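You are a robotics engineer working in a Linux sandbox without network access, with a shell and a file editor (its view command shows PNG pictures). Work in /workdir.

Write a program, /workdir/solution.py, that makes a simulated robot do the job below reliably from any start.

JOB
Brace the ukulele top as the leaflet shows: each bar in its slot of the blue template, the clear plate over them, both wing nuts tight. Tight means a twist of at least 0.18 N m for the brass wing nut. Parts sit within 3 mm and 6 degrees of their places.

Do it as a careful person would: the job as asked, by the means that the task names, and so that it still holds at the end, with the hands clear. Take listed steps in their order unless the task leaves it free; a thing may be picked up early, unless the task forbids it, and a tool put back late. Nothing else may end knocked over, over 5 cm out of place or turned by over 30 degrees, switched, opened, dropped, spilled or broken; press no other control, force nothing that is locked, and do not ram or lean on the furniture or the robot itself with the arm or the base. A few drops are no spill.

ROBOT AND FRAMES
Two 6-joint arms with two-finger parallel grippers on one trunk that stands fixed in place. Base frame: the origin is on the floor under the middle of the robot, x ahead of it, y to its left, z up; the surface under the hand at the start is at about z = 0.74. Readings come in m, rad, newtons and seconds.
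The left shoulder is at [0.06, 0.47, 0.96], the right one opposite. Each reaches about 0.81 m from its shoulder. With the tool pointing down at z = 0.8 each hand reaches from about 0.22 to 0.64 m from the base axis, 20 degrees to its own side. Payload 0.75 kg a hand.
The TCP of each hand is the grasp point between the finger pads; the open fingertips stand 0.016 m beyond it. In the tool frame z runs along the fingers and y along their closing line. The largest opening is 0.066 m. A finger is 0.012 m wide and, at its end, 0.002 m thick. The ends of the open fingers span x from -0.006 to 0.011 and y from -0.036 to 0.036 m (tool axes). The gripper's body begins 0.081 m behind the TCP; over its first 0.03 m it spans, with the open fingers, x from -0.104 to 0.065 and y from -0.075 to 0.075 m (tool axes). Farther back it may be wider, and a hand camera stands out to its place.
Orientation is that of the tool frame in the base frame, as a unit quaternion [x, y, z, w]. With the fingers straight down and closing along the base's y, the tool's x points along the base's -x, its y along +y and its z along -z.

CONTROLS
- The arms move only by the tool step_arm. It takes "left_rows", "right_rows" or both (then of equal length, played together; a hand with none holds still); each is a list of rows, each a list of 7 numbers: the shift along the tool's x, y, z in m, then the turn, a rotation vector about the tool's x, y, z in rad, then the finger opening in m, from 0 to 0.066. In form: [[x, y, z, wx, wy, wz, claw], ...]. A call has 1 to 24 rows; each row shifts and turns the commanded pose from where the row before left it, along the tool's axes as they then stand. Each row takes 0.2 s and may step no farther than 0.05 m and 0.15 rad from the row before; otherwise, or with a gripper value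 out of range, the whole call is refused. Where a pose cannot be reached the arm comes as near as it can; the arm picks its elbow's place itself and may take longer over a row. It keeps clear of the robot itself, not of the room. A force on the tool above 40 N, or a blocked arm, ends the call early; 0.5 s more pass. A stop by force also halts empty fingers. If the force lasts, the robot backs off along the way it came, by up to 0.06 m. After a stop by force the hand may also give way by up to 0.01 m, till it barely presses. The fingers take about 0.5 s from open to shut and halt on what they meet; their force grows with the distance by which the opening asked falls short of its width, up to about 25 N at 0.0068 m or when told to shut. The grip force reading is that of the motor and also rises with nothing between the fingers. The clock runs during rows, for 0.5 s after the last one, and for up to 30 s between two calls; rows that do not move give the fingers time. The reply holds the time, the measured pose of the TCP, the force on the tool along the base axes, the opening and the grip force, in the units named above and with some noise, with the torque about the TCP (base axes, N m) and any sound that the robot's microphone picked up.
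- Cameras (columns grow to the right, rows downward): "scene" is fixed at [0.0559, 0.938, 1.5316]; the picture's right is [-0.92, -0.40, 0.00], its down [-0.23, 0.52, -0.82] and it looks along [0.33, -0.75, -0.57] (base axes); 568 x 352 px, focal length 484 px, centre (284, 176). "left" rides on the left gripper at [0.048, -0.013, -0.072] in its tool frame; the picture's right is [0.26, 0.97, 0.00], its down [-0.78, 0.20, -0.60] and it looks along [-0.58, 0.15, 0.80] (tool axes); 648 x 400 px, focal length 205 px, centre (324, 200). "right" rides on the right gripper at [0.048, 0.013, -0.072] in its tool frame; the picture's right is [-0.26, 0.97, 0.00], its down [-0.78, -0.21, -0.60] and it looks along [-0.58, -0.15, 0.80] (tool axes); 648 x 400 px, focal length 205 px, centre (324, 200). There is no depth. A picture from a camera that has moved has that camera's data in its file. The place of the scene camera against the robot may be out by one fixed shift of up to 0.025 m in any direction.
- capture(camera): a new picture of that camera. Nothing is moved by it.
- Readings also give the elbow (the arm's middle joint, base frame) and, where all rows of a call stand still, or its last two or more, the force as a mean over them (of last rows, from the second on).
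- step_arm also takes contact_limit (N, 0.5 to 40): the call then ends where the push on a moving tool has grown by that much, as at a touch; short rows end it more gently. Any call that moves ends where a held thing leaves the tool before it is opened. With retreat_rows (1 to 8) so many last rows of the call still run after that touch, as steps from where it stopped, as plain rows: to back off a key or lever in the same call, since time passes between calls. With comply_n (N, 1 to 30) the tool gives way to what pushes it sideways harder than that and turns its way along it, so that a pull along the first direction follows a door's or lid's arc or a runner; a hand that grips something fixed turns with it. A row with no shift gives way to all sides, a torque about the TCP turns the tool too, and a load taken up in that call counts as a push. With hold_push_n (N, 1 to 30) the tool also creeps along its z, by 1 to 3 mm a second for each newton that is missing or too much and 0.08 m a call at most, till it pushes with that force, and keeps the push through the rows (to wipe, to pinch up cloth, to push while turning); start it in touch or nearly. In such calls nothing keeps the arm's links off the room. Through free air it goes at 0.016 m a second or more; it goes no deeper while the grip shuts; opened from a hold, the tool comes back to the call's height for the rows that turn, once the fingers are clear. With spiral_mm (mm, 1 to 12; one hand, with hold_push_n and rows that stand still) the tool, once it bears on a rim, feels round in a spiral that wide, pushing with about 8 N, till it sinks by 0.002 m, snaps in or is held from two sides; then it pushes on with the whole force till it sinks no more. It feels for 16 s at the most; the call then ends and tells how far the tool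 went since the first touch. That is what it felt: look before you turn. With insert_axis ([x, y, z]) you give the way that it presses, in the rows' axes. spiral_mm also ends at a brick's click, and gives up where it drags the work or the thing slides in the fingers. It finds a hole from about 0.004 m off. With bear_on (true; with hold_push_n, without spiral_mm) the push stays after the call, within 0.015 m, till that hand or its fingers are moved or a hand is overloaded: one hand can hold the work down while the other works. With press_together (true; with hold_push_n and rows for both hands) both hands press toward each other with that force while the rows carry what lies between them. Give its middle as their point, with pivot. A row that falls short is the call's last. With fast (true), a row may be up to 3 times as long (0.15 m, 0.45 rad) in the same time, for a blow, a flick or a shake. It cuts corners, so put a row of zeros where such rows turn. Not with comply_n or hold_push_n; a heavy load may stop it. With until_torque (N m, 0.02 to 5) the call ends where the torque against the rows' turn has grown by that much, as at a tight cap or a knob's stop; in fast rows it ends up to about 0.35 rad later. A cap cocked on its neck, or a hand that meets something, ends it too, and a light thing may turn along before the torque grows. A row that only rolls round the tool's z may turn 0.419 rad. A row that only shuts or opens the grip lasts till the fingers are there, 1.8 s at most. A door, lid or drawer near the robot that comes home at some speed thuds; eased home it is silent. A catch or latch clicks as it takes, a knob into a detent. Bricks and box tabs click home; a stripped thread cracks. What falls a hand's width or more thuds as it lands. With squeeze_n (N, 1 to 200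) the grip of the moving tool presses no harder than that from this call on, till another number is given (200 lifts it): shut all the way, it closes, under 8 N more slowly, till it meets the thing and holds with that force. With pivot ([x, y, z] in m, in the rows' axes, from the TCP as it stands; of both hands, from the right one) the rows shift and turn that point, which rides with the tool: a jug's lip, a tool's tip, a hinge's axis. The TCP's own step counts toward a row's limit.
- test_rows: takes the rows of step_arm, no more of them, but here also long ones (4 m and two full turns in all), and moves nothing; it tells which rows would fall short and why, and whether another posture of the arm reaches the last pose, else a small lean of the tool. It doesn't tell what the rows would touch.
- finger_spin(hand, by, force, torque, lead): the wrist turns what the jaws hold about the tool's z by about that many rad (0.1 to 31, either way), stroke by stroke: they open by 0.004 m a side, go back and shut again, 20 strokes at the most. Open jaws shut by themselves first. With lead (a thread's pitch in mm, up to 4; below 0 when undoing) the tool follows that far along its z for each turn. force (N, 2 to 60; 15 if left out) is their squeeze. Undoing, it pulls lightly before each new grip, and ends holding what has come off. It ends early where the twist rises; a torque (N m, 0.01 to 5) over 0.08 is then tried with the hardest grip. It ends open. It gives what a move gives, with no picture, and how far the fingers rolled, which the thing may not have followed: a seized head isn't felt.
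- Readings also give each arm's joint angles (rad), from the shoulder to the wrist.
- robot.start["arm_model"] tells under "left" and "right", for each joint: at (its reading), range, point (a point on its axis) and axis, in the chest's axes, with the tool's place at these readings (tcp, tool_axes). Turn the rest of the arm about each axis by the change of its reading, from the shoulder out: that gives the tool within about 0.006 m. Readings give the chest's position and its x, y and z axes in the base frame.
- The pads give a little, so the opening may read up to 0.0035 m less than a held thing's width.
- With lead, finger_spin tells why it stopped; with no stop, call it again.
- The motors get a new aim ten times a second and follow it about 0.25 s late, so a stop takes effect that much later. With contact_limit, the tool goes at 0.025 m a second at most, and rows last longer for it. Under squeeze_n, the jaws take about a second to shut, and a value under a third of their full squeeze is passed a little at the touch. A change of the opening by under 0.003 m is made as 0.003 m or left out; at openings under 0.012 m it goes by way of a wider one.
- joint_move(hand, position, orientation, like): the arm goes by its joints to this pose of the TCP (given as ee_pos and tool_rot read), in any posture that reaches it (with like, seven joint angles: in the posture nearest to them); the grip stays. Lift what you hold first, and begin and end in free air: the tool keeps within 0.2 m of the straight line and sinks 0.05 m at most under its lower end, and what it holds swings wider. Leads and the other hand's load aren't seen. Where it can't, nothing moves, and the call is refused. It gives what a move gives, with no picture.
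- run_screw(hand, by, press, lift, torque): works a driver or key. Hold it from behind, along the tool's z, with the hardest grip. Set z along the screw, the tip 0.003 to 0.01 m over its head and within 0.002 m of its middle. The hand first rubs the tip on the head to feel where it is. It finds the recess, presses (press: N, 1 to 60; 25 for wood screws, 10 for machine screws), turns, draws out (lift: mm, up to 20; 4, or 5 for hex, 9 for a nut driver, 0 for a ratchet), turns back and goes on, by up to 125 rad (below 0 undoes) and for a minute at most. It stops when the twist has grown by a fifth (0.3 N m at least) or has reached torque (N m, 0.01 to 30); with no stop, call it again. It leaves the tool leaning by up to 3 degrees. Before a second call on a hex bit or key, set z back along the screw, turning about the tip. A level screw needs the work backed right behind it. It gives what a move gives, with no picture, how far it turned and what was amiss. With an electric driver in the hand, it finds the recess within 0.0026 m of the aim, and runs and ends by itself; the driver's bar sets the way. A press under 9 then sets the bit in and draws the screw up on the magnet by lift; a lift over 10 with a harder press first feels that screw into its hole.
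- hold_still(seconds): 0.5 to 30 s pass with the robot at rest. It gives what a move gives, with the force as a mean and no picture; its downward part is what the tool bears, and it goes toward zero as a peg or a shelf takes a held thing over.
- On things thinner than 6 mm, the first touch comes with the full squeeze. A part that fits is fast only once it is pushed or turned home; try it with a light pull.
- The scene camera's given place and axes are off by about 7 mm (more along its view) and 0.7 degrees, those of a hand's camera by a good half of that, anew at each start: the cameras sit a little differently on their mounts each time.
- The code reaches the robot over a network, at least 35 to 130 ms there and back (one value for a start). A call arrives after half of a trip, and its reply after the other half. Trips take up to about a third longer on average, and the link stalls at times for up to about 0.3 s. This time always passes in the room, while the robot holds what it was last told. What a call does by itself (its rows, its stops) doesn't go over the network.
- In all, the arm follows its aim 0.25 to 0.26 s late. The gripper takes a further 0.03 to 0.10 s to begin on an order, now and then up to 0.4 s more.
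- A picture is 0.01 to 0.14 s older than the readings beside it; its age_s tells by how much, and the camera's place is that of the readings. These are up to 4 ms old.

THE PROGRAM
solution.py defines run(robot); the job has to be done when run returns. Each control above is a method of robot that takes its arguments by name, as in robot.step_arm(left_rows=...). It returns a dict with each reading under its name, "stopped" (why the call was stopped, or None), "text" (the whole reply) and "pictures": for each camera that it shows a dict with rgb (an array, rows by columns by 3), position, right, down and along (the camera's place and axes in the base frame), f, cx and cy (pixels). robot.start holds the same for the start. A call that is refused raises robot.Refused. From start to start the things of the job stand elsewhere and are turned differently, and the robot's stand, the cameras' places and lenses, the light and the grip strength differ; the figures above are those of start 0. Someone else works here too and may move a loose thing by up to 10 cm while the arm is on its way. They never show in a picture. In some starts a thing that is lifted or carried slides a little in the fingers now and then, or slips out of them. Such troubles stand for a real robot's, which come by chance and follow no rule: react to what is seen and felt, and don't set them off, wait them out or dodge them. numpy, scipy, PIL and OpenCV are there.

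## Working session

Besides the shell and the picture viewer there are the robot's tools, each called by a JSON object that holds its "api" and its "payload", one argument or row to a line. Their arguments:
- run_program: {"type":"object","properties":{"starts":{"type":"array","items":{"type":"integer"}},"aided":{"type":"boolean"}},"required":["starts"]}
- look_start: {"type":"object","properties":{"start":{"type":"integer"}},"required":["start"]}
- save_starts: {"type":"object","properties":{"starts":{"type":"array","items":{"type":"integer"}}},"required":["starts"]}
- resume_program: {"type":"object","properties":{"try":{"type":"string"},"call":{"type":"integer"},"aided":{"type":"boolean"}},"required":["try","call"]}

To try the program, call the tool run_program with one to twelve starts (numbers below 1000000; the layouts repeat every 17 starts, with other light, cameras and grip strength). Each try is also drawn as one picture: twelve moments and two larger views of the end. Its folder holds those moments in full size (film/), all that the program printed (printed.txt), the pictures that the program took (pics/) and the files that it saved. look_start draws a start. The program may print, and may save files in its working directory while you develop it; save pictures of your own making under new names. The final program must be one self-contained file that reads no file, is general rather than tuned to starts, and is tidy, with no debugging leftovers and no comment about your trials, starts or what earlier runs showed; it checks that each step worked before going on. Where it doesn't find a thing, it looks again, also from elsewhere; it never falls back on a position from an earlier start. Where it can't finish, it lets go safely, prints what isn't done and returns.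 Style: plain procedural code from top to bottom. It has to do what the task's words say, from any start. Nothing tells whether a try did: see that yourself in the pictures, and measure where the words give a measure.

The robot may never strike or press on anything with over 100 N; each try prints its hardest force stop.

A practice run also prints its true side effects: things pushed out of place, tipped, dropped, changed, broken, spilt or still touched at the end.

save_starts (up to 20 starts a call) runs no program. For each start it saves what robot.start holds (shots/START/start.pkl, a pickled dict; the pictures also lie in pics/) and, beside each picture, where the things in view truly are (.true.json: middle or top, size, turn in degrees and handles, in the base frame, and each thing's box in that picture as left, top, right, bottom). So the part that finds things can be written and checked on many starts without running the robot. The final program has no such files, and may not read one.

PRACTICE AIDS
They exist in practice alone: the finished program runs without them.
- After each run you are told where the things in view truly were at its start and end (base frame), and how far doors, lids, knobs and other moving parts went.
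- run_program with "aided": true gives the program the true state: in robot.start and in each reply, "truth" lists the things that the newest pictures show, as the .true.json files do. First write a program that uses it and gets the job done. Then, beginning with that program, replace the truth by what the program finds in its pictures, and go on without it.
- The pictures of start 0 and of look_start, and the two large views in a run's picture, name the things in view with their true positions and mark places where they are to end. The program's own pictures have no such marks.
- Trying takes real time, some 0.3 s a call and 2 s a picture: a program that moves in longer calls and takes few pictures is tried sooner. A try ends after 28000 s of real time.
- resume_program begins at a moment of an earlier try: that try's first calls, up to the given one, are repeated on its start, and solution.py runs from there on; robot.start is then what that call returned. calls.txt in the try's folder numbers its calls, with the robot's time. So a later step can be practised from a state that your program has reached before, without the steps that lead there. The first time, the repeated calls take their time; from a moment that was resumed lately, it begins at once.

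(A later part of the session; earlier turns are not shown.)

View /workdir/v/m_scene0.png

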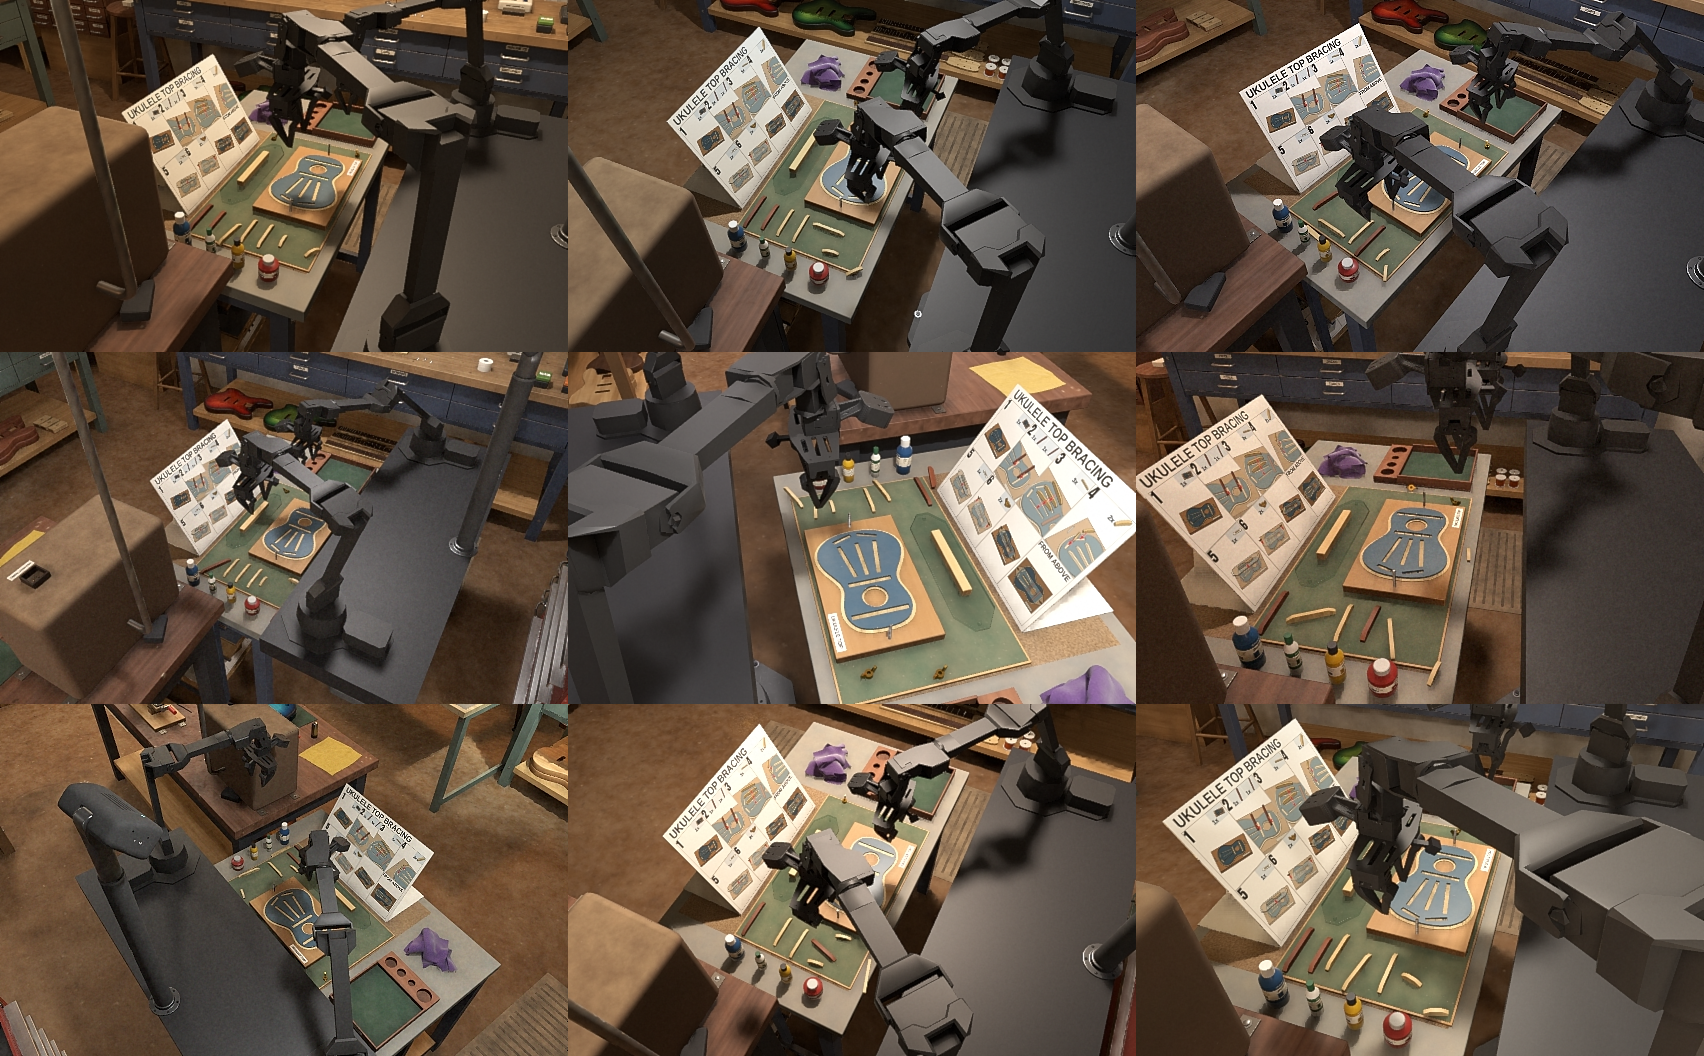

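View /workdir/v/m_right0.png

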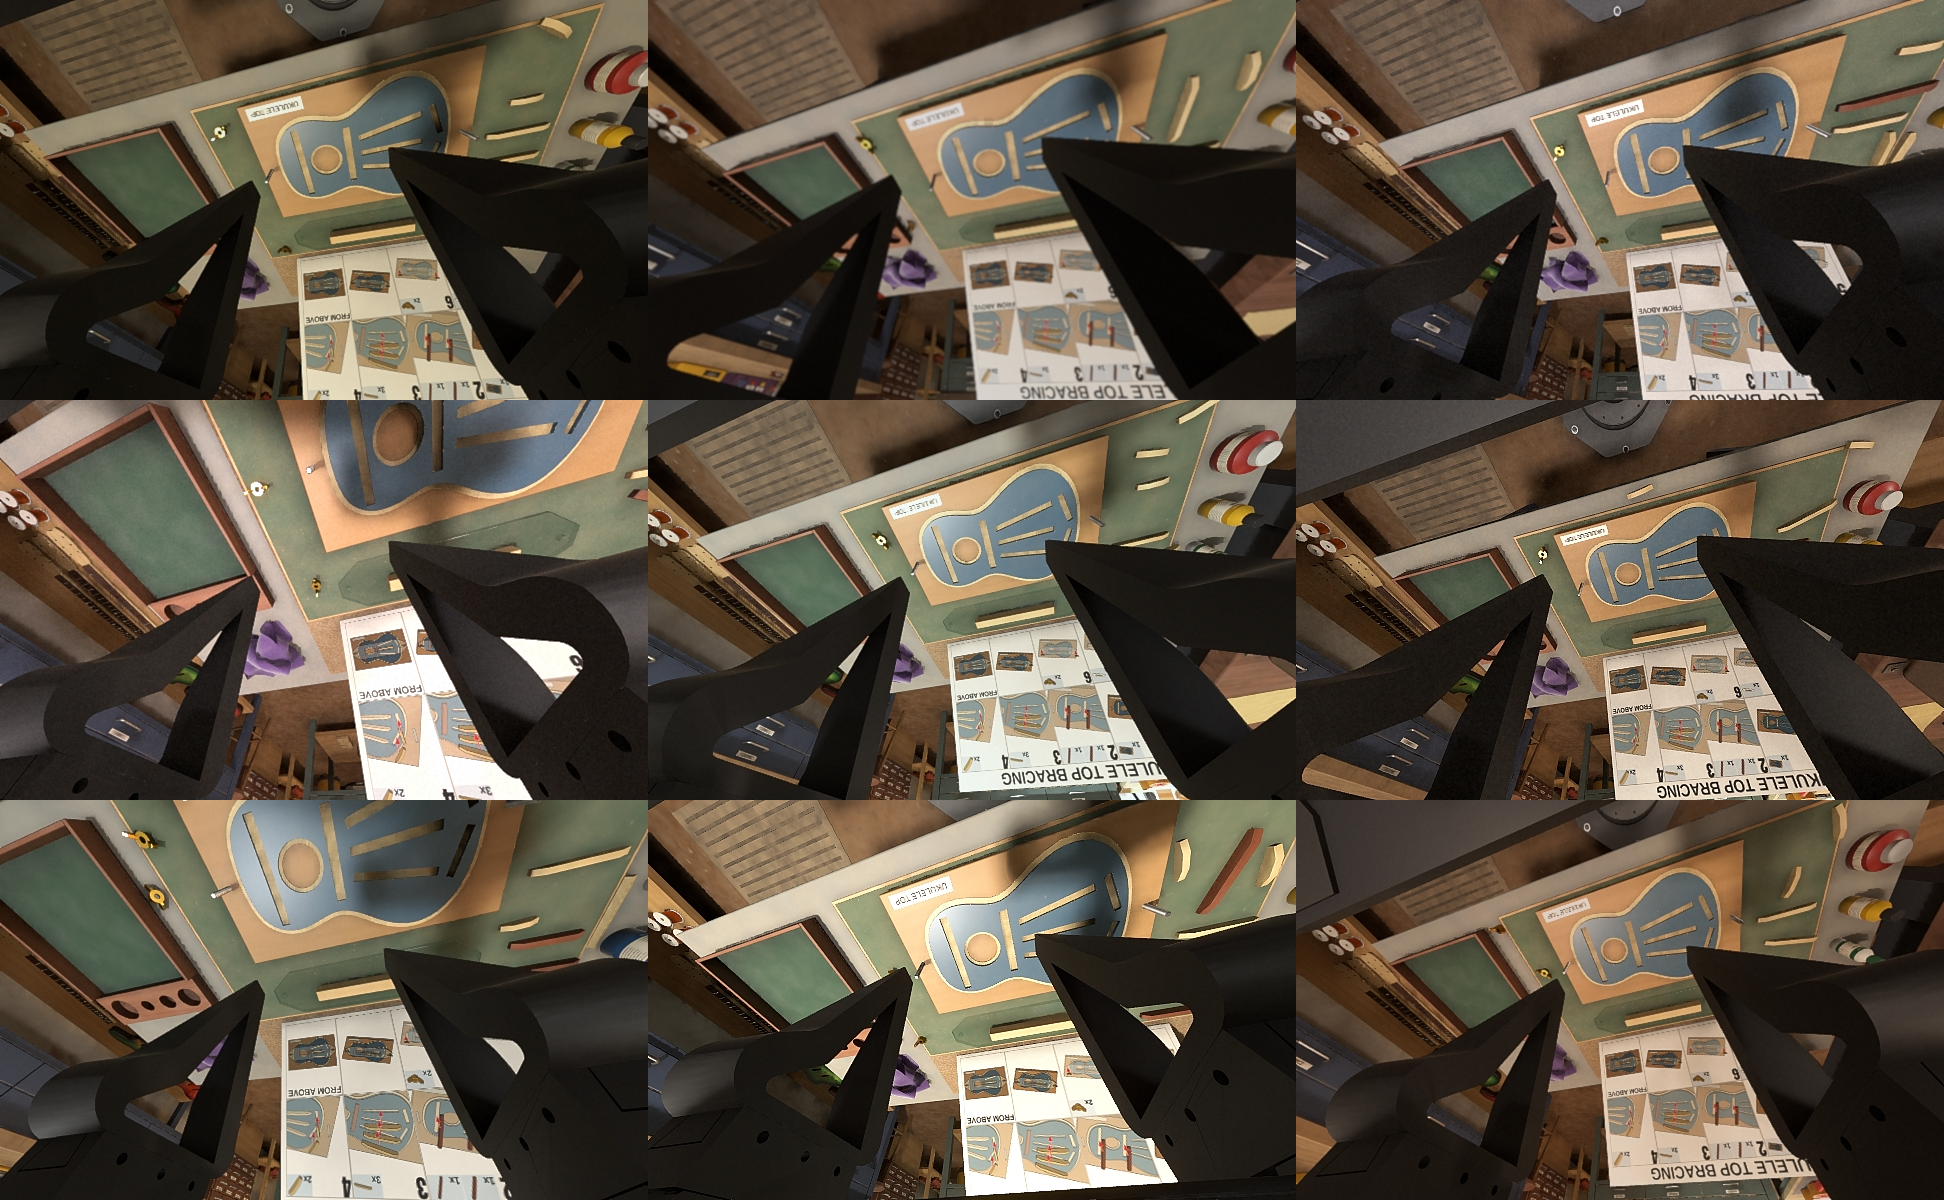

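```bash
cd /workdir; cat > /tmp/t.py <<'E'
import json,pickle
for s in range(17):
    seen={}
    for c in ['scene','left','right']:
        for t in json.load(open(f'shots/{s}/pics/000_{c}.true.json'))['things']:
            if 'size' not in t:
                print('   ??',t); continue
            seen[(t['name'],tuple(t['centre']))]=t
    st=pickle.load(open(f'shots/{s}/start.pkl','rb'))
    jig=[t for t in seen.values() if t['name']=='bracing jig'][0]
    j=jig['centre']
    print('---',s,'jig',j,jig['yaw'],'L',st['left_ee_pos'],'R',st['right_ee_pos'],st['pictures']['scene']['position'])
    o=[]
    for k,t in seen.items():
        if not any(w in k[0] for w in('bar','brace','nut','plate')): continue
        n={'long cross bar':'LC','short cross bar':'SC','long brace':'LB','short brace':'SB','clear clamping plate':'P','brass wing nut':'N'}[k[0]]
        c=t['centre']
        o.append(f"{n}({(c[0]-j[0])*1000:.0f},{(c[1]-j[1])*1000:.0f},z{c[2]*1000-740:.0f},y{t['yaw']:.0f}"+(f",T{t['tilt']}" if t['tilt'] else '')+')')
    print('   ',' '.join(o))
E
python3 /tmp/t.py
```

```text
--- 0 jig [0.413, -0.065, 0.777] -90.0 L [0.3485, 0.23, 1.0877] R [0.3357, -0.1072, 0.9965] [0.0559 0.938  1.5316]
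    LC(205,238,z13,y-90) SC(160,238,z13,y-90) LB(107,268,z13,y81) LB(70,238,z13,y-90) LB(25,238,z13,y-90) SB(-20,238,z13,y-90) SB(-97,247,z13,y59) P(175,0,z20,y-90) N(-72,-206,z15,y-61) N(199,-193,z15,y76)
--- 1 jig [0.463, -0.015, 0.777] -90.0 L [0.3487, 0.2298, 1.024] R [0.3456, -0.067, 0.9888] [0.1472 0.7853 1.7712]
    LC(205,238,z13,y-90) SC(160,238,z13,y-90) LB(115,238,z13,y-90) LB(70,238,z13,y-90) LB(4,214,z13,y180) SB(-28,273,z13,y9) SB(-102,298,z13,y-136,T14) P(175,0,z20,y-90) N(124,-263,z6,y-24,T125) N(-74,-233,z15,y15)
--- 2 jig [0.463, 0.085, 0.777] -90.0 L [0.3557, 0.3884, 1.0143] R [0.3528, -0.0057, 0.9934] [-0.0617  0.8199  1.7174]
    LC(-9,244,z13,y-89) SC(167,219,z13,y83) LB(92,276,z13,y-179) LB(106,312,z3,y-4,T90) LB(25,238,z13,y-90) SB(-98,291,z13,y-54) SB(-60,257,z13,y85) P(175,0,z20,y-90) N(177,-219,z15,y95) N(-51,-215,z15,y-48)
--- 3 jig [0.313, 0.135, 0.777] -90.0 L [0.3196, 0.3674, 1.0705] R [0.3522, 0.0031, 0.9624] [-0.2506  1.2133  1.9248]
    LC(164,256,z13,y-118) SC(-108,314,z11,y-95,T10) LB(115,238,z13,y-90) LB(70,238,z13,y-90) LB(25,238,z13,y-90) SB(-91,188,z13,y179) SB(-5,236,z13,y89) P(175,0,z20,y-90) N(153,-195,z15,y-11) N(0,-220,z15,y-93)
--- 4 jig [0.413, -0.115, 0.777] -90.0 L [0.3613, 0.2091, 1.0582] R [0.3245, -0.138, 1.0313] [ 0.2248 -0.6873  1.4914]
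    LC(205,238,z13,y-90) SC(251,290,z4,y76,T90) LB(109,265,z13,y101) LB(70,238,z13,y-90) LB(-103,294,z13,y110) SB(-20,238,z13,y-90) SB(-61,228,z13,y-100) P(175,0,z20,y-90) N(-51,-194,z15,y21) N(65,-224,z15,y27)
--- 5 jig [0.413, -0.015, 0.777] -90.0 L [0.3134, 0.1637, 1.067] R [0.2826, -0.0562, 1.0479] [0.231 0.725 1.339]
    LC(205,238,z13,y-90) SC(23,229,z13,y86) LB(134,234,z13,y28) LB(70,238,z13,y-90) LB(-21,256,z13,y109) SB(-105,309,z11,y75,T13) SB(-125,-6,z6,y-83) P(175,0,z20,y-90) N(-70,-198,z15,y-33) N(57,-262,z6,y-179,T125)
   ?? {'name': 'black foam pad', 'centre': [0.424, 0.621, 0.851], 'corners': [[0.466, 0.601, 0.84], [0.427, 0.666, 0.855], [0.385, 0.644, 0.854], [0.422, 0.577, 0.852]], 'top_z': 0.865, 'box': [221, 83, 241, 99]}
   ?? {'name': 'black foam pad', 'centre': [0.424, 0.621, 0.851], 'corners': [[0.466, 0.601, 0.84], [0.427, 0.666, 0.855], [0.385, 0.644, 0.854], [0.422, 0.577, 0.852]], 'top_z': 0.865, 'box': [417, 121, 478, 158]}
   ?? {'name': 'black foam pad', 'centre': [0.424, 0.621, 0.851], 'corners': [[0.466, 0.601, 0.84], [0.427, 0.666, 0.855], [0.385, 0.644, 0.854], [0.422, 0.577, 0.852]], 'top_z': 0.865}
--- 6 jig [0.313, 0.035, 0.777] -90.0 L [0.4138, 0.4083, 1.0838] R [0.3523, 0.0062, 0.9626] [-0.2889 -0.6699  2.1406]
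    LC(205,238,z13,y-90) SC(160,238,z13,y-90) LB(143,305,z7,y180,T125) LB(70,238,z13,y-90) LB(-18,282,z13,y173) SB(129,198,z13,y-86) P(175,0,z20,y-90) N(-14,-261,z6,y-176,T125) N(-67,-223,z15,y54)
   ?? {'name': 'black foam pad', 'centre': [0.524, 0.571, 0.851], 'corners': [[0.566, 0.551, 0.84], [0.527, 0.616, 0.855], [0.485, 0.594, 0.854], [0.522, 0.527, 0.852]], 'top_z': 0.865, 'box': [112, 323, 140, 352]}
   ?? {'name': 'black foam pad', 'centre': [0.524, 0.571, 0.851], 'corners': [[0.566, 0.551, 0.84], [0.527, 0.616, 0.855], [0.485, 0.594, 0.854], [0.522, 0.527, 0.852]], 'top_z': 0.865, 'box': [451, 195, 480, 214]}
   ?? {'name': 'black foam pad', 'centre': [0.524, 0.571, 0.851], 'corners': [[0.566, 0.551, 0.84], [0.527, 0.616, 0.855], [0.485, 0.594, 0.854], [0.522, 0.527, 0.852]], 'top_z': 0.865}
--- 7 jig [0.413, -0.015, 0.777] -90.0 L [0.3713, 0.2566, 1.054] R [0.3479, -0.0553, 0.9635] [0.1181 0.6503 1.89  ]
    LC(205,238,z13,y-90) SC(-4,238,z13,y162) LB(115,238,z13,y-90) LB(61,249,z13,y88) LB(-132,252,z6,y105,T180) SB(-34,185,z13,y11) SB(-2,278,z13,y-173) P(175,0,z20,y-90) N(169,-232,z15,y-74)
--- 8 jig [0.363, -0.065, 0.777] -90.0 L [0.3658, 0.2012, 0.9909] R [0.2793, -0.0714, 1.0439] [0.1864 0.5801 1.4089]
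    LC(205,238,z13,y-90) SC(160,238,z13,y-90) LB(131,223,z13,y87) LB(79,253,z13,y79) LB(25,238,z13,y-90) SB(-79,288,z13,y-163) SB(-20,240,z13,y162) P(175,0,z20,y-90) N(11,-210,z15,y-136) N(-91,-250,z10,y68,T17)
--- 9 jig [0.463, 0.085, 0.777] -90.0 L [0.4251, 0.3982, 1.0674] R [0.2872, -0.0239, 1.042] [ 0.1083 -0.8642  1.5605]
    LC(205,238,z13,y-90) SC(160,238,z13,y-90) LB(115,238,z13,y-90) LB(70,238,z13,y-90) LB(8,254,z13,y89) SB(-121,282,z10,y52,T14) SB(-124,198,z6,y-92) P(175,0,z20,y-90) N(176,-259,z6,y180,T125) N(-32,-229,z15,y136)
   ?? {'name': 'black foam pad', 'centre': [0.424, 0.721, 0.851], 'corners': [[0.466, 0.701, 0.84], [0.427, 0.766, 0.855], [0.385, 0.744, 0.854], [0.422, 0.677, 0.852]], 'top_z': 0.865}
   ?? {'name': 'black foam pad', 'centre': [0.424, 0.721, 0.851], 'corners': [[0.466, 0.701, 0.84], [0.427, 0.766, 0.855], [0.385, 0.744, 0.854], [0.422, 0.677, 0.852]], 'top_z': 0.865, 'box': [462, 179, 531, 215]}
   ?? {'name': 'black foam pad', 'centre': [0.424, 0.721, 0.851], 'corners': [[0.466, 0.701, 0.84], [0.427, 0.766, 0.855], [0.385, 0.744, 0.854], [0.422, 0.677, 0.852]], 'top_z': 0.865}
--- 10 jig [0.313, 0.135, 0.777] -90.0 L [0.3824, 0.4346, 1.0209] R [0.2843, 0.0483, 0.9626] [-0.8375 -0.9724  2.2688]
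    LC(205,238,z13,y-90) SC(160,238,z13,y-90) LB(115,238,z13,y-90) LB(-8,237,z13,y-103) LB(25,238,z13,y-90) P(175,0,z20,y-90) N(-58,-233,z15,y-114) N(129,-229,z15,y91)
--- 11 jig [0.463, -0.015, 0.777] -90.0 L [0.3504, 0.2259, 1.0791] R [0.3501, -0.0342, 1.0054] [0.093  1.0169 1.5337]
    LC(202,307,z4,y-179,T90) SC(160,238,z13,y-90) LB(115,238,z13,y-90) LB(70,238,z13,y-90) LB(32,261,z13,y96) SB(-27,229,z13,y-139) SB(-106,298,z13,y-160,T14) P(175,0,z20,y-90) N(31,-217,z15,y-160) N(131,-228,z15,y-155)
--- 12 jig [0.363, 0.085, 0.777] -90.0 L [0.3364, 0.3355, 0.994] R [0.3517, 0.0166, 0.9583] [-0.2181 -0.6368  2.205 ]
    LC(205,238,z13,y-90) SC(160,238,z13,y-90) LB(125,220,z13,y76) LB(70,238,z13,y-90) LB(-75,232,z13,y75) SB(4,236,z13,y-168) SB(48,255,z13,y-92) P(175,0,z20,y-90) N(153,-238,z15,y-4,T14) N(45,-215,z15,y28)
   ?? {'name': 'black foam pad', 'centre': [0.474, 0.571, 0.851], 'corners': [[0.516, 0.55, 0.84], [0.477, 0.616, 0.855], [0.435, 0.594, 0.854], [0.472, 0.527, 0.852]], 'top_z': 0.865}
   ?? {'name': 'black foam pad', 'centre': [0.474, 0.571, 0.851], 'corners': [[0.516, 0.55, 0.84], [0.477, 0.616, 0.855], [0.435, 0.594, 0.854], [0.472, 0.527, 0.852]], 'top_z': 0.865, 'box': [435, 173, 496, 207]}
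   ?? {'name': 'black foam pad', 'centre': [0.474, 0.571, 0.851], 'corners': [[0.516, 0.55, 0.84], [0.477, 0.616, 0.855], [0.435, 0.594, 0.854], [0.472, 0.527, 0.852]], 'top_z': 0.865}
--- 13 jig [0.363, -0.015, 0.777] -90.0 L [0.4102, 0.3137, 1.0451] R [0.3519, -0.0093, 0.9634] [ 0.1873 -0.65    1.4473]
    LC(205,238,z13,y-90) SC(94,247,z13,y86) LB(254,328,z6,y-67) LB(53,221,z13,y92) LB(25,238,z13,y-90) SB(-42,280,z13,y121) P(175,0,z20,y-90) N(-28,-260,z6,y0,T125) N(-90,-252,z7,y-1,T90)
--- 14 jig [0.413, 0.085, 0.777] -90.0 L [0.291, 0.3703, 1.0396] R [0.2874, 0.019, 0.9631] [ 0.0778 -0.5884  1.8729]
    LC(205,238,z13,y-90) SC(160,238,z13,y-90) LB(115,238,z13,y-90) LB(70,238,z13,y-90) LB(25,238,z13,y-90) SB(-20,279,z13,y166) SB(-116,279,z11,y-161,T14) P(175,0,z20,y-90) N(201,-255,z7,y-174,T90) N(-77,-235,z15,y-21)
--- 15 jig [0.413, -0.015, 0.777] -90.0 L [0.3481, 0.2316, 1.0588] R [0.3512, -0.016, 0.9628] [-0.0638  0.9267  1.543 ]
    LC(205,238,z13,y-90) SC(160,238,z13,y-90) LB(115,238,z13,y-90) LB(70,238,z13,y-90) LB(25,238,z13,y-90) SB(-20,238,z13,y-90) SB(-90,315,z10,y-76,T10) P(175,0,z20,y-90) N(-87,-220,z15,y-76) N(-1,-218,z15,y-131)
   ?? {'name': 'black foam pad', 'centre': [0.574, 0.671, 0.851], 'corners': [[0.616, 0.65, 0.84], [0.577, 0.716, 0.855], [0.535, 0.694, 0.854], [0.572, 0.627, 0.852]], 'top_z': 0.865, 'box': [135, 248, 162, 274]}
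   ?? {'name': 'black foam pad', 'centre': [0.574, 0.671, 0.851], 'corners': [[0.616, 0.65, 0.84], [0.577, 0.716, 0.855], [0.535, 0.694, 0.854], [0.572, 0.627, 0.852]], 'top_z': 0.865, 'box': [414, 243, 431, 263]}
   ?? {'name': 'black foam pad', 'centre': [0.574, 0.671, 0.851], 'corners': [[0.616, 0.65, 0.84], [0.577, 0.716, 0.855], [0.535, 0.694, 0.854], [0.572, 0.627, 0.852]], 'top_z': 0.865}
--- 16 jig [0.463, 0.085, 0.777] -90.0 L [0.3615, 0.4155, 1.0193] R [0.352, 0.014, 0.9624] [-0.2176  1.3434  1.6997]
    LC(205,238,z13,y-90) SC(160,238,z13,y-90) LB(115,238,z13,y-90) LB(93,261,z13,y-92) LB(25,238,z13,y-90) SB(-74,281,z13,y134) SB(-112,240,z12,y166,T17) P(175,0,z20,y-90) N(139,-254,z7,y-176,T90) N(-79,-234,z15,y-73)
```

```bash
cd /workdir; mkdir -p dev; cat > dev/base0.py <<'E'
import numpy as np, pickle, time
from scipy.spatial.transform import Rotation as Rot
DOWN=np.array([[-1.,0,0],[0,1,0],[0,0,-1]])
S={}
def rz(a): return Rot.from_euler('z',a).as_matrix()
def ry(a): return Rot.from_euler('y',a).as_matrix()
def rx(a): return Rot.from_euler('x',a).as_matrix()
def pose(r,h): return np.array(r[h+'_ee_pos']),Rot.from_quat(r[h+'_tool_rot']).as_matrix()
def init(robot):
    S['r']=robot; S['last']=robot.start; S['log']=[]
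    for h in('left','right'):
        S[h]=pose(robot.start,h); S[h+'g']=0.066
def rows_to(h,p,R,g,step=0.04,turn=0.12):
    p0,R0=S[h]; p=np.array(p,float)
    w=Rot.from_matrix(R0.T@R).as_rotvec()
    n=int(max(1,np.ceil(np.linalg.norm(p-p0)/step),np.ceil(np.linalg.norm(w)/turn)))
    rows=[];Rc=R0
    for i in range(n):
        rows.append([*(Rc.T@(p-p0)/n),*(w/n),g]); Rc=Rc@Rot.from_rotvec(w/n).as_matrix()
    return [[float(x) for x in r] for r in rows]
def go(h,p,R,g=None,step=0.04,turn=0.12,still=0,**kw):
    if g is None: g=S[h+'g']
    S[h+'g']=g
    rows=rows_to(h,p,R,g,step,turn)+[[0,0,0,0,0,0,g]]*still
    for i in range(0,len(rows),24):
        r=S['r'].step_arm(**{h+'_rows':rows[i:i+24]},**kw)
    S[h]=(np.array(p,float),R); S['last']=r
    q,Q=pose(r,h)
    print(h,'cmd',np.round(p,4),'err mm',np.round((q-p)*1000,1),'deg',np.round(np.degrees(Rot.from_matrix(Q@R.T).as_rotvec()),2),'F',r[h+'_ft_force'],'gap',r[h+'_finger_gap'],'stop',r['stopped'],'t',r['clock'],'pics',list(r.get('pictures',{})))
    return r
def snap(c,tag=''):
    r=S['r'].capture(camera=c)
    S['log'].append(dict(tag=tag,cam=c,reply=r,cmd=S.get(c)))
    return r
def save(): pickle.dump(S['log'],open('log.pkl','wb'))
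E
cat dev/base0.py - > solution.py <<'E'
def run(robot):
    init(robot)
    print(robot.start.keys())
    print(dir(robot))
    r=go('right',[0.45,-0.065,1.0],ry(-0.7)@DOWN); print(r['text'])
    r=snap('right','leaf'); print(r['text'])
    go('right',[0.55,-0.15,0.98],rz(0.2)@ry(-0.9)@DOWN); snap('right','leaf')
    go('right',[0.55,0.0,0.98],rz(0.2)@ry(-0.9)@DOWN); snap('right','leaf')
    go('right',[0.58,-0.06,0.93],rz(0.2)@ry(-0.7)@DOWN); snap('right','leaf')
    go('right',[0.45,-0.065,0.95],DOWN); snap('right','jig')
    go('right',[0.42,-0.065,0.88],DOWN); snap('right','jig')
    go('right',[0.42,-0.065,0.88],ry(0.4)@DOWN); snap('right','jig')
    go('right',[0.43,0.0,0.83],ry(0.4)@DOWN); snap('right','jig')
    go('right',[0.43,-0.13,0.83],ry(0.4)@DOWN); snap('right','jig')
    go('right',[0.43,-0.23,0.84],DOWN); snap('right','jig')
    go('right',[0.345,-0.27,0.80],DOWN); snap('right','nut')
    go('right',[0.345,-0.27,0.80],DOWN,0.02); snap('right','nut')
    go('right',[0.345,-0.27,0.80],DOWN,0.0); snap('right','nut')
    go('right',[0.345,-0.27,0.95],DOWN,0.066)
    go('left',[0.48,0.17,0.9],DOWN); snap('left','bars')
    go('left',[0.48,0.17,0.82],DOWN); snap('left','bars')
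    go('left',[0.60,0.17,0.80],DOWN); snap('left','bars')
    go('left',[0.40,0.17,0.79],DOWN); snap('left','bars')
    go('left',[0.40,0.17,0.95],DOWN)
    save()
E
```

```text
(no output)
```

{"api": "run_program", "payload": {
  "starts": [0],
  "aided": true
}}

```text
start 0: the program ran to its end; ended at 31 s after 36 calls; force stops 0; side effects: none; picture: runs/003_start0/film.png
truly, at the start (base frame, m): long cross bar middle [0.618, 0.173, 0.753], turned -90.0 degrees; short cross bar middle [0.573, 0.173, 0.753], turned -90.0 degrees; long brace middle [0.52, 0.203, 0.753], turned 81.0 degrees; long brace middle [0.483, 0.173, 0.753], turned -90.0 degrees; long brace middle [0.438, 0.173, 0.753], turned -90.0 degrees; short brace middle [0.393, 0.173, 0.753], turned -90.0 degrees; short brace middle [0.316, 0.182, 0.753], turned 59.0 degrees; clear clamping plate middle [0.588, -0.065, 0.76], turned -90.0 degrees; brass wing nut middle [0.341, -0.271, 0.755], turned -61.0 degrees; brass wing nut middle [0.612, -0.258, 0.755], turned 76.0 degrees; bracing jig middle [0.413, -0.065, 0.777], turned -90.0 degrees; green job board middle [0.473, -0.035, 0.743], turned -90.0 degrees; fret wax bottle middle [0.383, 0.275, 0.766], turned -90.0 degrees; fretboard oil bottle middle [0.458, 0.275, 0.78], turned -90.0 degrees; string cleaner bottle middle [0.528, 0.275, 0.782], turned -90.0 degrees; guitar polish bottle middle [0.603, 0.275, 0.79], turned -90.0 degrees
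truly, at the end (base frame, m): long cross bar middle [0.618, 0.173, 0.753], turned -90.0 degrees; short cross bar middle [0.573, 0.173, 0.753], turned -90.0 degrees; long brace middle [0.52, 0.203, 0.753], turned 81.0 degrees; long brace middle [0.441, 0.181, 0.753], turned -131.0 degrees; long brace middle [0.414, 0.178, 0.753], turned -121.0 degrees; short brace middle [0.392, 0.174, 0.753], turned -94.0 degrees; short brace middle [0.316, 0.182, 0.753], turned 59.0 degrees; clear clamping plate middle [0.588, -0.065, 0.76], turned -90.0 degrees; brass wing nut middle [0.341, -0.271, 0.755], turned -61.0 degrees; brass wing nut middle [0.612, -0.258, 0.755], turned 76.0 degrees; fret wax bottle middle [0.383, 0.275, 0.766], turned -90.0 degrees; fretboard oil bottle middle [0.458, 0.275, 0.78], turned -90.0 degrees; string cleaner bottle middle [0.528, 0.275, 0.782], turned -90.0 degrees; bracing jig middle [0.413, -0.065, 0.777], turned -90.0 degrees; guitar polish bottle middle [0.603, 0.275, 0.79], turned -90.0 degrees; green job board middle [0.473, -0.035, 0.743], turned -90.0 degrees
0.0001, 0.9599]
chest axes: [[1.0, 0.0, 0.0], [0.0, 1.0, 0.0], [0.0, 0.0, 1.0]]
taken
right cmd [ 0.55 -0.15  0.98] err mm [ 4.1 -1.  -9.4] deg [-0.38  1.13 -0.88] F [6.7, 6.7, -1.5] gap 0.0659 stop None t 3.9 pics []
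right cmd [0.55 0.   0.98] err mm [-1.2  1.3 -0.4] deg [0.09 0.2  0.2 ] F [-6.7, -8.8, -1.7] gap 0.0659 stop None t 5.6 pics []
right cmd [ 0.58 -0.06  0.93] err mm [ 1.3 -0.6  0.6] deg [ 0.02 -0.07 -0.46] F [2.3, 2.6, 1.5] gap 0.0659 stop None t 7.0 pics []
right cmd [ 0.45  -0.065  0.95 ] err mm [0.  0.9 1.7] deg [-0.23 -0.34  0.11] F [-9.8, -10.0, -3.9] gap 0.0659 stop None t 9.3 pics []
right cmd [ 0.42  -0.065  0.88 ] err mm [  2.2  -1.  -12. ] deg [-1.26  0.92  0.34] F [9.7, 10.6, -1.6] gap 0.0659 stop None t 10.5 pics []
right cmd [ 0.42  -0.065  0.88 ] err mm [ 0.9 -0.5  1.6] deg [-0.22 -0.43  0.05] F [-3.9, -3.6, 1.3] gap 0.0659 stop None t 12.2 pics []
right cmd [0.43 0.   0.83] err mm [ -9.3 -65.4  52.1] deg [-0.14 -0.32 -0.09] F [-3.8, -3.9, 2.1] gap 0.0659 stop None t 13.2 pics []
right cmd [ 0.43 -0.13  0.83] err mm [-12.8 -64.4  42.3] deg [-0.29  0.85 -0.29] F [9.4, 5.6, -2.0] gap 0.0659 stop None t 14.9 pics []
right cmd [ 0.43 -0.23  0.84] err mm [-14.1 -63.1  45.7] deg [ 0.11  1.15 -0.23] F [6.6, 3.2, -1.0] gap 0.0659 stop None t 16.5 pics []
right cmd [ 0.345 -0.27   0.8  ] err mm [-11.6 -64.   50.6] deg [ 0.11  0.46 -0.23] F [5.0, 2.2, -2.6] gap 0.0659 stop None t 17.9 pics []
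right cmd [ 0.345 -0.27   0.8  ] err mm [-13.2 -63.5  50.2] deg [ 0.23  0.46 -0.34] F [5.5, 2.3, -2.3] gap 0.0202 stop None t 19.1 pics []
right cmd [ 0.345 -0.27   0.8  ] err mm [-13.5 -63.7  49.7] deg [ 0.23  0.34 -0.11] F [5.7, 1.9, -1.9] gap 0.0 stop None t 20.4 pics []
right cmd [ 0.345 -0.27   0.95 ] err mm [-15.5 -67.   46.1] deg [ 0.11  0.69 -0.11] F [0.5, 0.9, -4.3] gap 0.0659 stop None t 22.1 pics []
left cmd [0.48 0.17 0.9 ] err mm [-1.9  2.1  2.5] deg [ 0.46  0.57 -0.11] F [-7.3, 6.1, -1.1] gap 0.0659 stop None t 24.1 pics []
left cmd [0.48 0.17 0.82] err mm [ 3.6 -1.7  6.1] deg [-0.11 -0.23 -0.11] F [2.4, -0.9, 1.7] gap 0.0659 stop None t 25.5 pics []
left cmd [0.6  0.17 0.8 ] err mm [-22.1   1.2 -11.7] deg [0.8  1.49 0.34] F [8.9, -5.6, -2.8] gap 0.0659 stop None t 27.2 pics []
left cmd [0.4  0.17 0.79] err mm [-21.7   0.1  -7.8] deg [ 0.92  0.92 -0.11] F [5.2, -4.7, -3.7] gap 0.0659 stop None t 29.4 pics []
left cmd [0.4  0.17 0.95] err mm [-19.    0.4 -12.4] deg [0.92 0.8  0.  ] F [-0.6, 0.0, -4.0] gap 0.0659 stop None t 31.0 pics []
```

```bash
cd /workdir/runs/003_start0; ls . pics film; head -c 2500 printed.txt; cat calls.txt | cut -c1-260 | sed -n 10,20p
```

```text
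.:
calls.txt
film
film.png
log.pkl
pics
printed.txt
solution.py

film:
00_0s.png
01_6s.png
02_6s.png
03_12s.png
04_12s.png
05_18s.png
06_18s.png
07_24s.png
08_24s.png
09_29s.png
10_29s.png
11_31s.png

pics:
000_left.json
000_left.png
000_right.json
000_right.png
000_scene.json
000_scene.png
002_right.json
002_right.png
004_right.json
004_right.png
007_right.json
007_right.png
009_right.json
009_right.png
011_right.json
011_right.png
013_right.json
013_right.png
016_right.json
016_right.png
018_right.json
018_right.png
020_right.json
020_right.png
022_right.json
022_right.png
025_right.json
025_right.png
027_right.json
027_right.png
029_right.json
029_right.png
033_left.json
033_left.png
035_left.json
035_left.png
037_left.json
037_left.png
040_left.json
040_left.png
dict_keys(['stopped', 'text', 'clock', 'left_ee_pos', 'left_tool_rot', 'left_ft_force', 'left_torque', 'left_finger_gap', 'left_gripper_force', 'left_joint angles', 'left_elbow', 'right_ee_pos', 'right_tool_rot', 'right_ft_force', 'right_torque', 'right_finger_gap', 'right_gripper_force', 'right_joint angles', 'right_elbow', 'chest position', 'chest axes', 'truth', 'pictures', 'arm_model'])
['Refused', '__class__', '__delattr__', '__dict__', '__dir__', '__doc__', '__eq__', '__firstlineno__', '__format__', '__ge__', '__getattr__', '__getattribute__', '__getstate__', '__gt__', '__hash__', '__init__', '__init_subclass__', '__le__', '__lt__', '__module__', '__ne__', '__new__', '__reduce__', '__reduce_ex__', '__repr__', '__setattr__', '__sizeof__', '__static_attributes__', '__str__', '__subclasshook__', '__weakref__', '_answer', '_n', 'start']
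right cmd [ 0.45  -0.065  1.   ] err mm [-1.2 -3.1  1.7] deg [-0.03  0.59 -0.25] F [-2.2, -4.2, 0.5] gap 0.0659 stop None t 2.2 pics []
clock: 2.2
left_ee_pos: [0.3485, 0.23, 1.0876]
left_tool_rot: [0.001, 1.0, 0.004, -0.006]
left_ft_force: [2.0, -0.7, 0.8]
left_torque: [0.08, 0.08, -0.01]
left_finger_gap: 0.0659
left_gripper_force: 0.0
left_joint angles: [0.693, 0.068, 0.0, 1.395, 0.002, 1.695, 0.689]
left_elbow: [0.122, 0.4189, 1.255]
right_ee_pos: [0.4488, -0.0681, 1.0017]
right_tool_rot: [0.002, 0.941, -0.001, 0.338]
right_ft_force: [-2.2, -4.2, 0.5]
right_torque: [-0.06, 0.15, -0.1]
right_finger_gap: 0.0659
right_gripper_force: 0.1
right_joint angles: [0.995, 0.45, 0.0, 1.281, -0.648, 1.089, 1.211]
right_elbow: [0.16, -0.316, 1.2041]
right joints allow a turn about the tool's z of: [1.745, -4.189]
chest position: [0.0001, 0.0001, 0.9599]
chest axes: [[1.0, 0.0, 0.0], [0.0, 1.0, 0.0], [0.0, 0.0, 1.0]]
taken
right cmd [ 0.55 -0.15  0.98] err mm [ 4.1 -1.  -9.4] deg [-0.38  1.13 -0.88] F [6.7, 6.7, -1.5] gap 0.0659 stop None t 3.9 pics []
right cmd [0.55 0.   0.98] err mm [-1.2  1.3 -0.4] deg [0.09 0.2  0.2 ] F [-6.7, -8.8, -1.7] gap 0.0659 stop None t 5.6 pics []
right cmd [ 0.58 -0.06  0.93] err mm [ 1.3 -0.6  0.6] deg [ 0.02 -0.07 -0.46] F [2.3, 2.6, 1.5] gap 0.0659 stop None t 7.0 pics []
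right cmd [ 0.45  -0.065  0.95 ] err mm [0.  0.9 1.7] deg [-0.23 -0.34  0.11] F [-9.8, -10.0, -3.9] gap 0.0659 stop None t 9.3 pics []
right cmd [ 0.42  -0.065  0.88 ] err mm [  2.2  -1.  -12. ] deg [-1.26  0.92  0.34] F [9.7, 10.6, -1.6] gap 0.0659 stop None t 10.5 pics []
right cmd [ 0.42  -0.065  0.88 ] err mm [ 0.9 -0.5  1.6] d10 9.4 s capture
11 10.5 s step_arm
12 10.6 s capture
13 12.2 s step_arm
14 12.3 s capture
15 13.2 s step_arm
16 13.3 s capture
17 14.9 s step_arm
18 15.0 s capture
19 16.5 s step_arm
20 16.6 s capture
```

View /workdir/runs/003_start0/film.png

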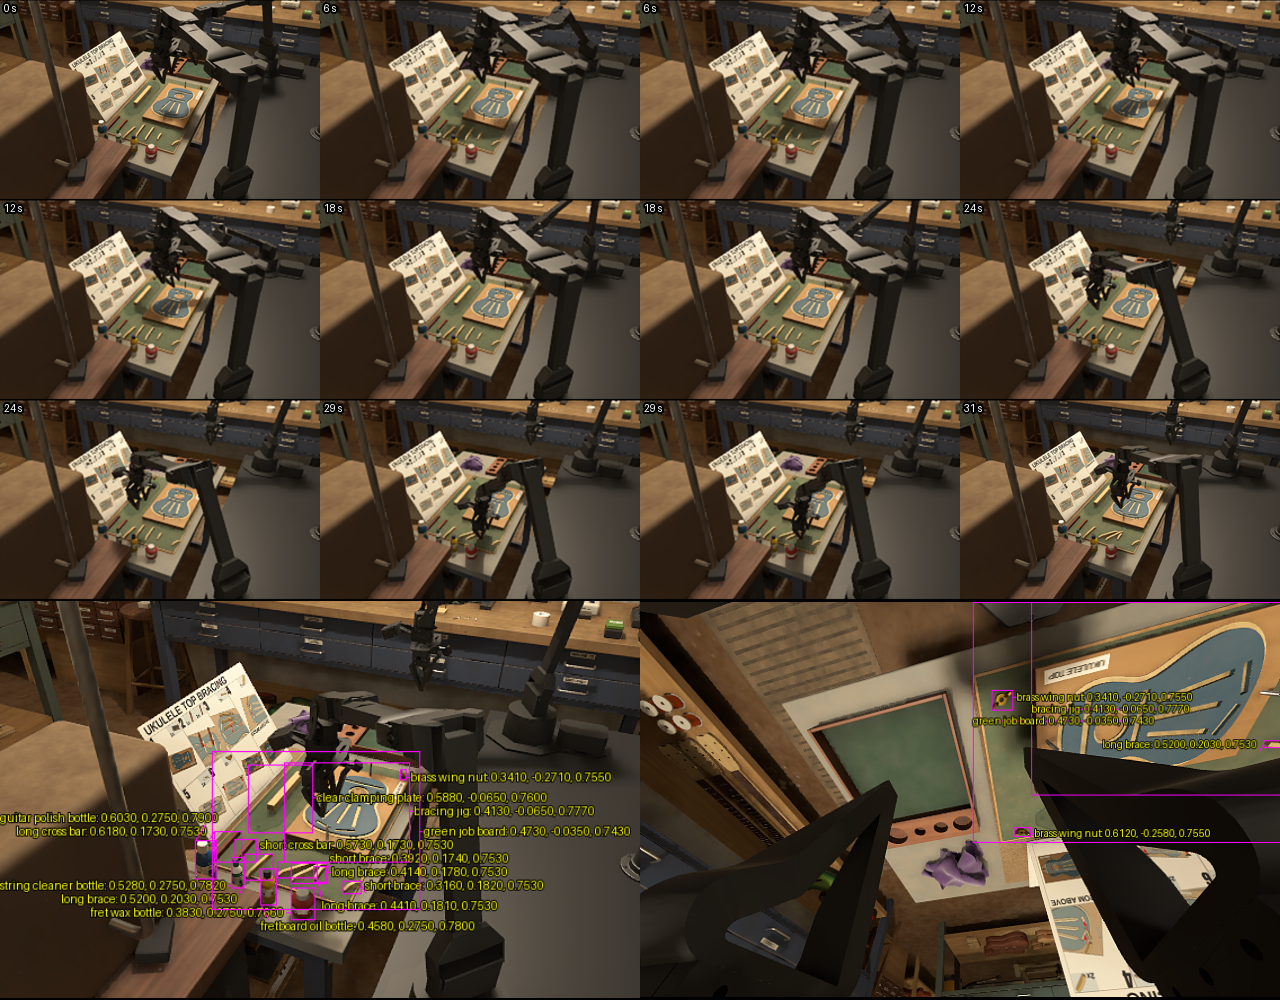

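```bash
cd /workdir; python3 -c "
from PIL import Image
ims=[Image.open(f'runs/003_start0/pics/{n}_right.png').convert('RGB').rotate(180) for n in ['002','004','007','009']]
w,h=ims[0].size
M=Image.new('RGB',(w*2,h*2))
for i,im in enumerate(ims): M.paste(im,((i%2)*w,(i//2)*h))
M.resize((w*3,h*3),Image.LANCZOS).save('v/a.png')
ims=[Image.open(f'runs/003_start0/pics/{n}.png').convert('RGB') for n in ['011_right','013_right','016_right','025_right','027_right','029_right','035_left','037_left','040_left']]
M=Image.new('RGB',(w*3,h*3))
for i,im in enumerate(ims): M.paste(im,((i%3)*w,(i//3)*h))
M.save('v/b.png')
"
```

```text
(no output)
```

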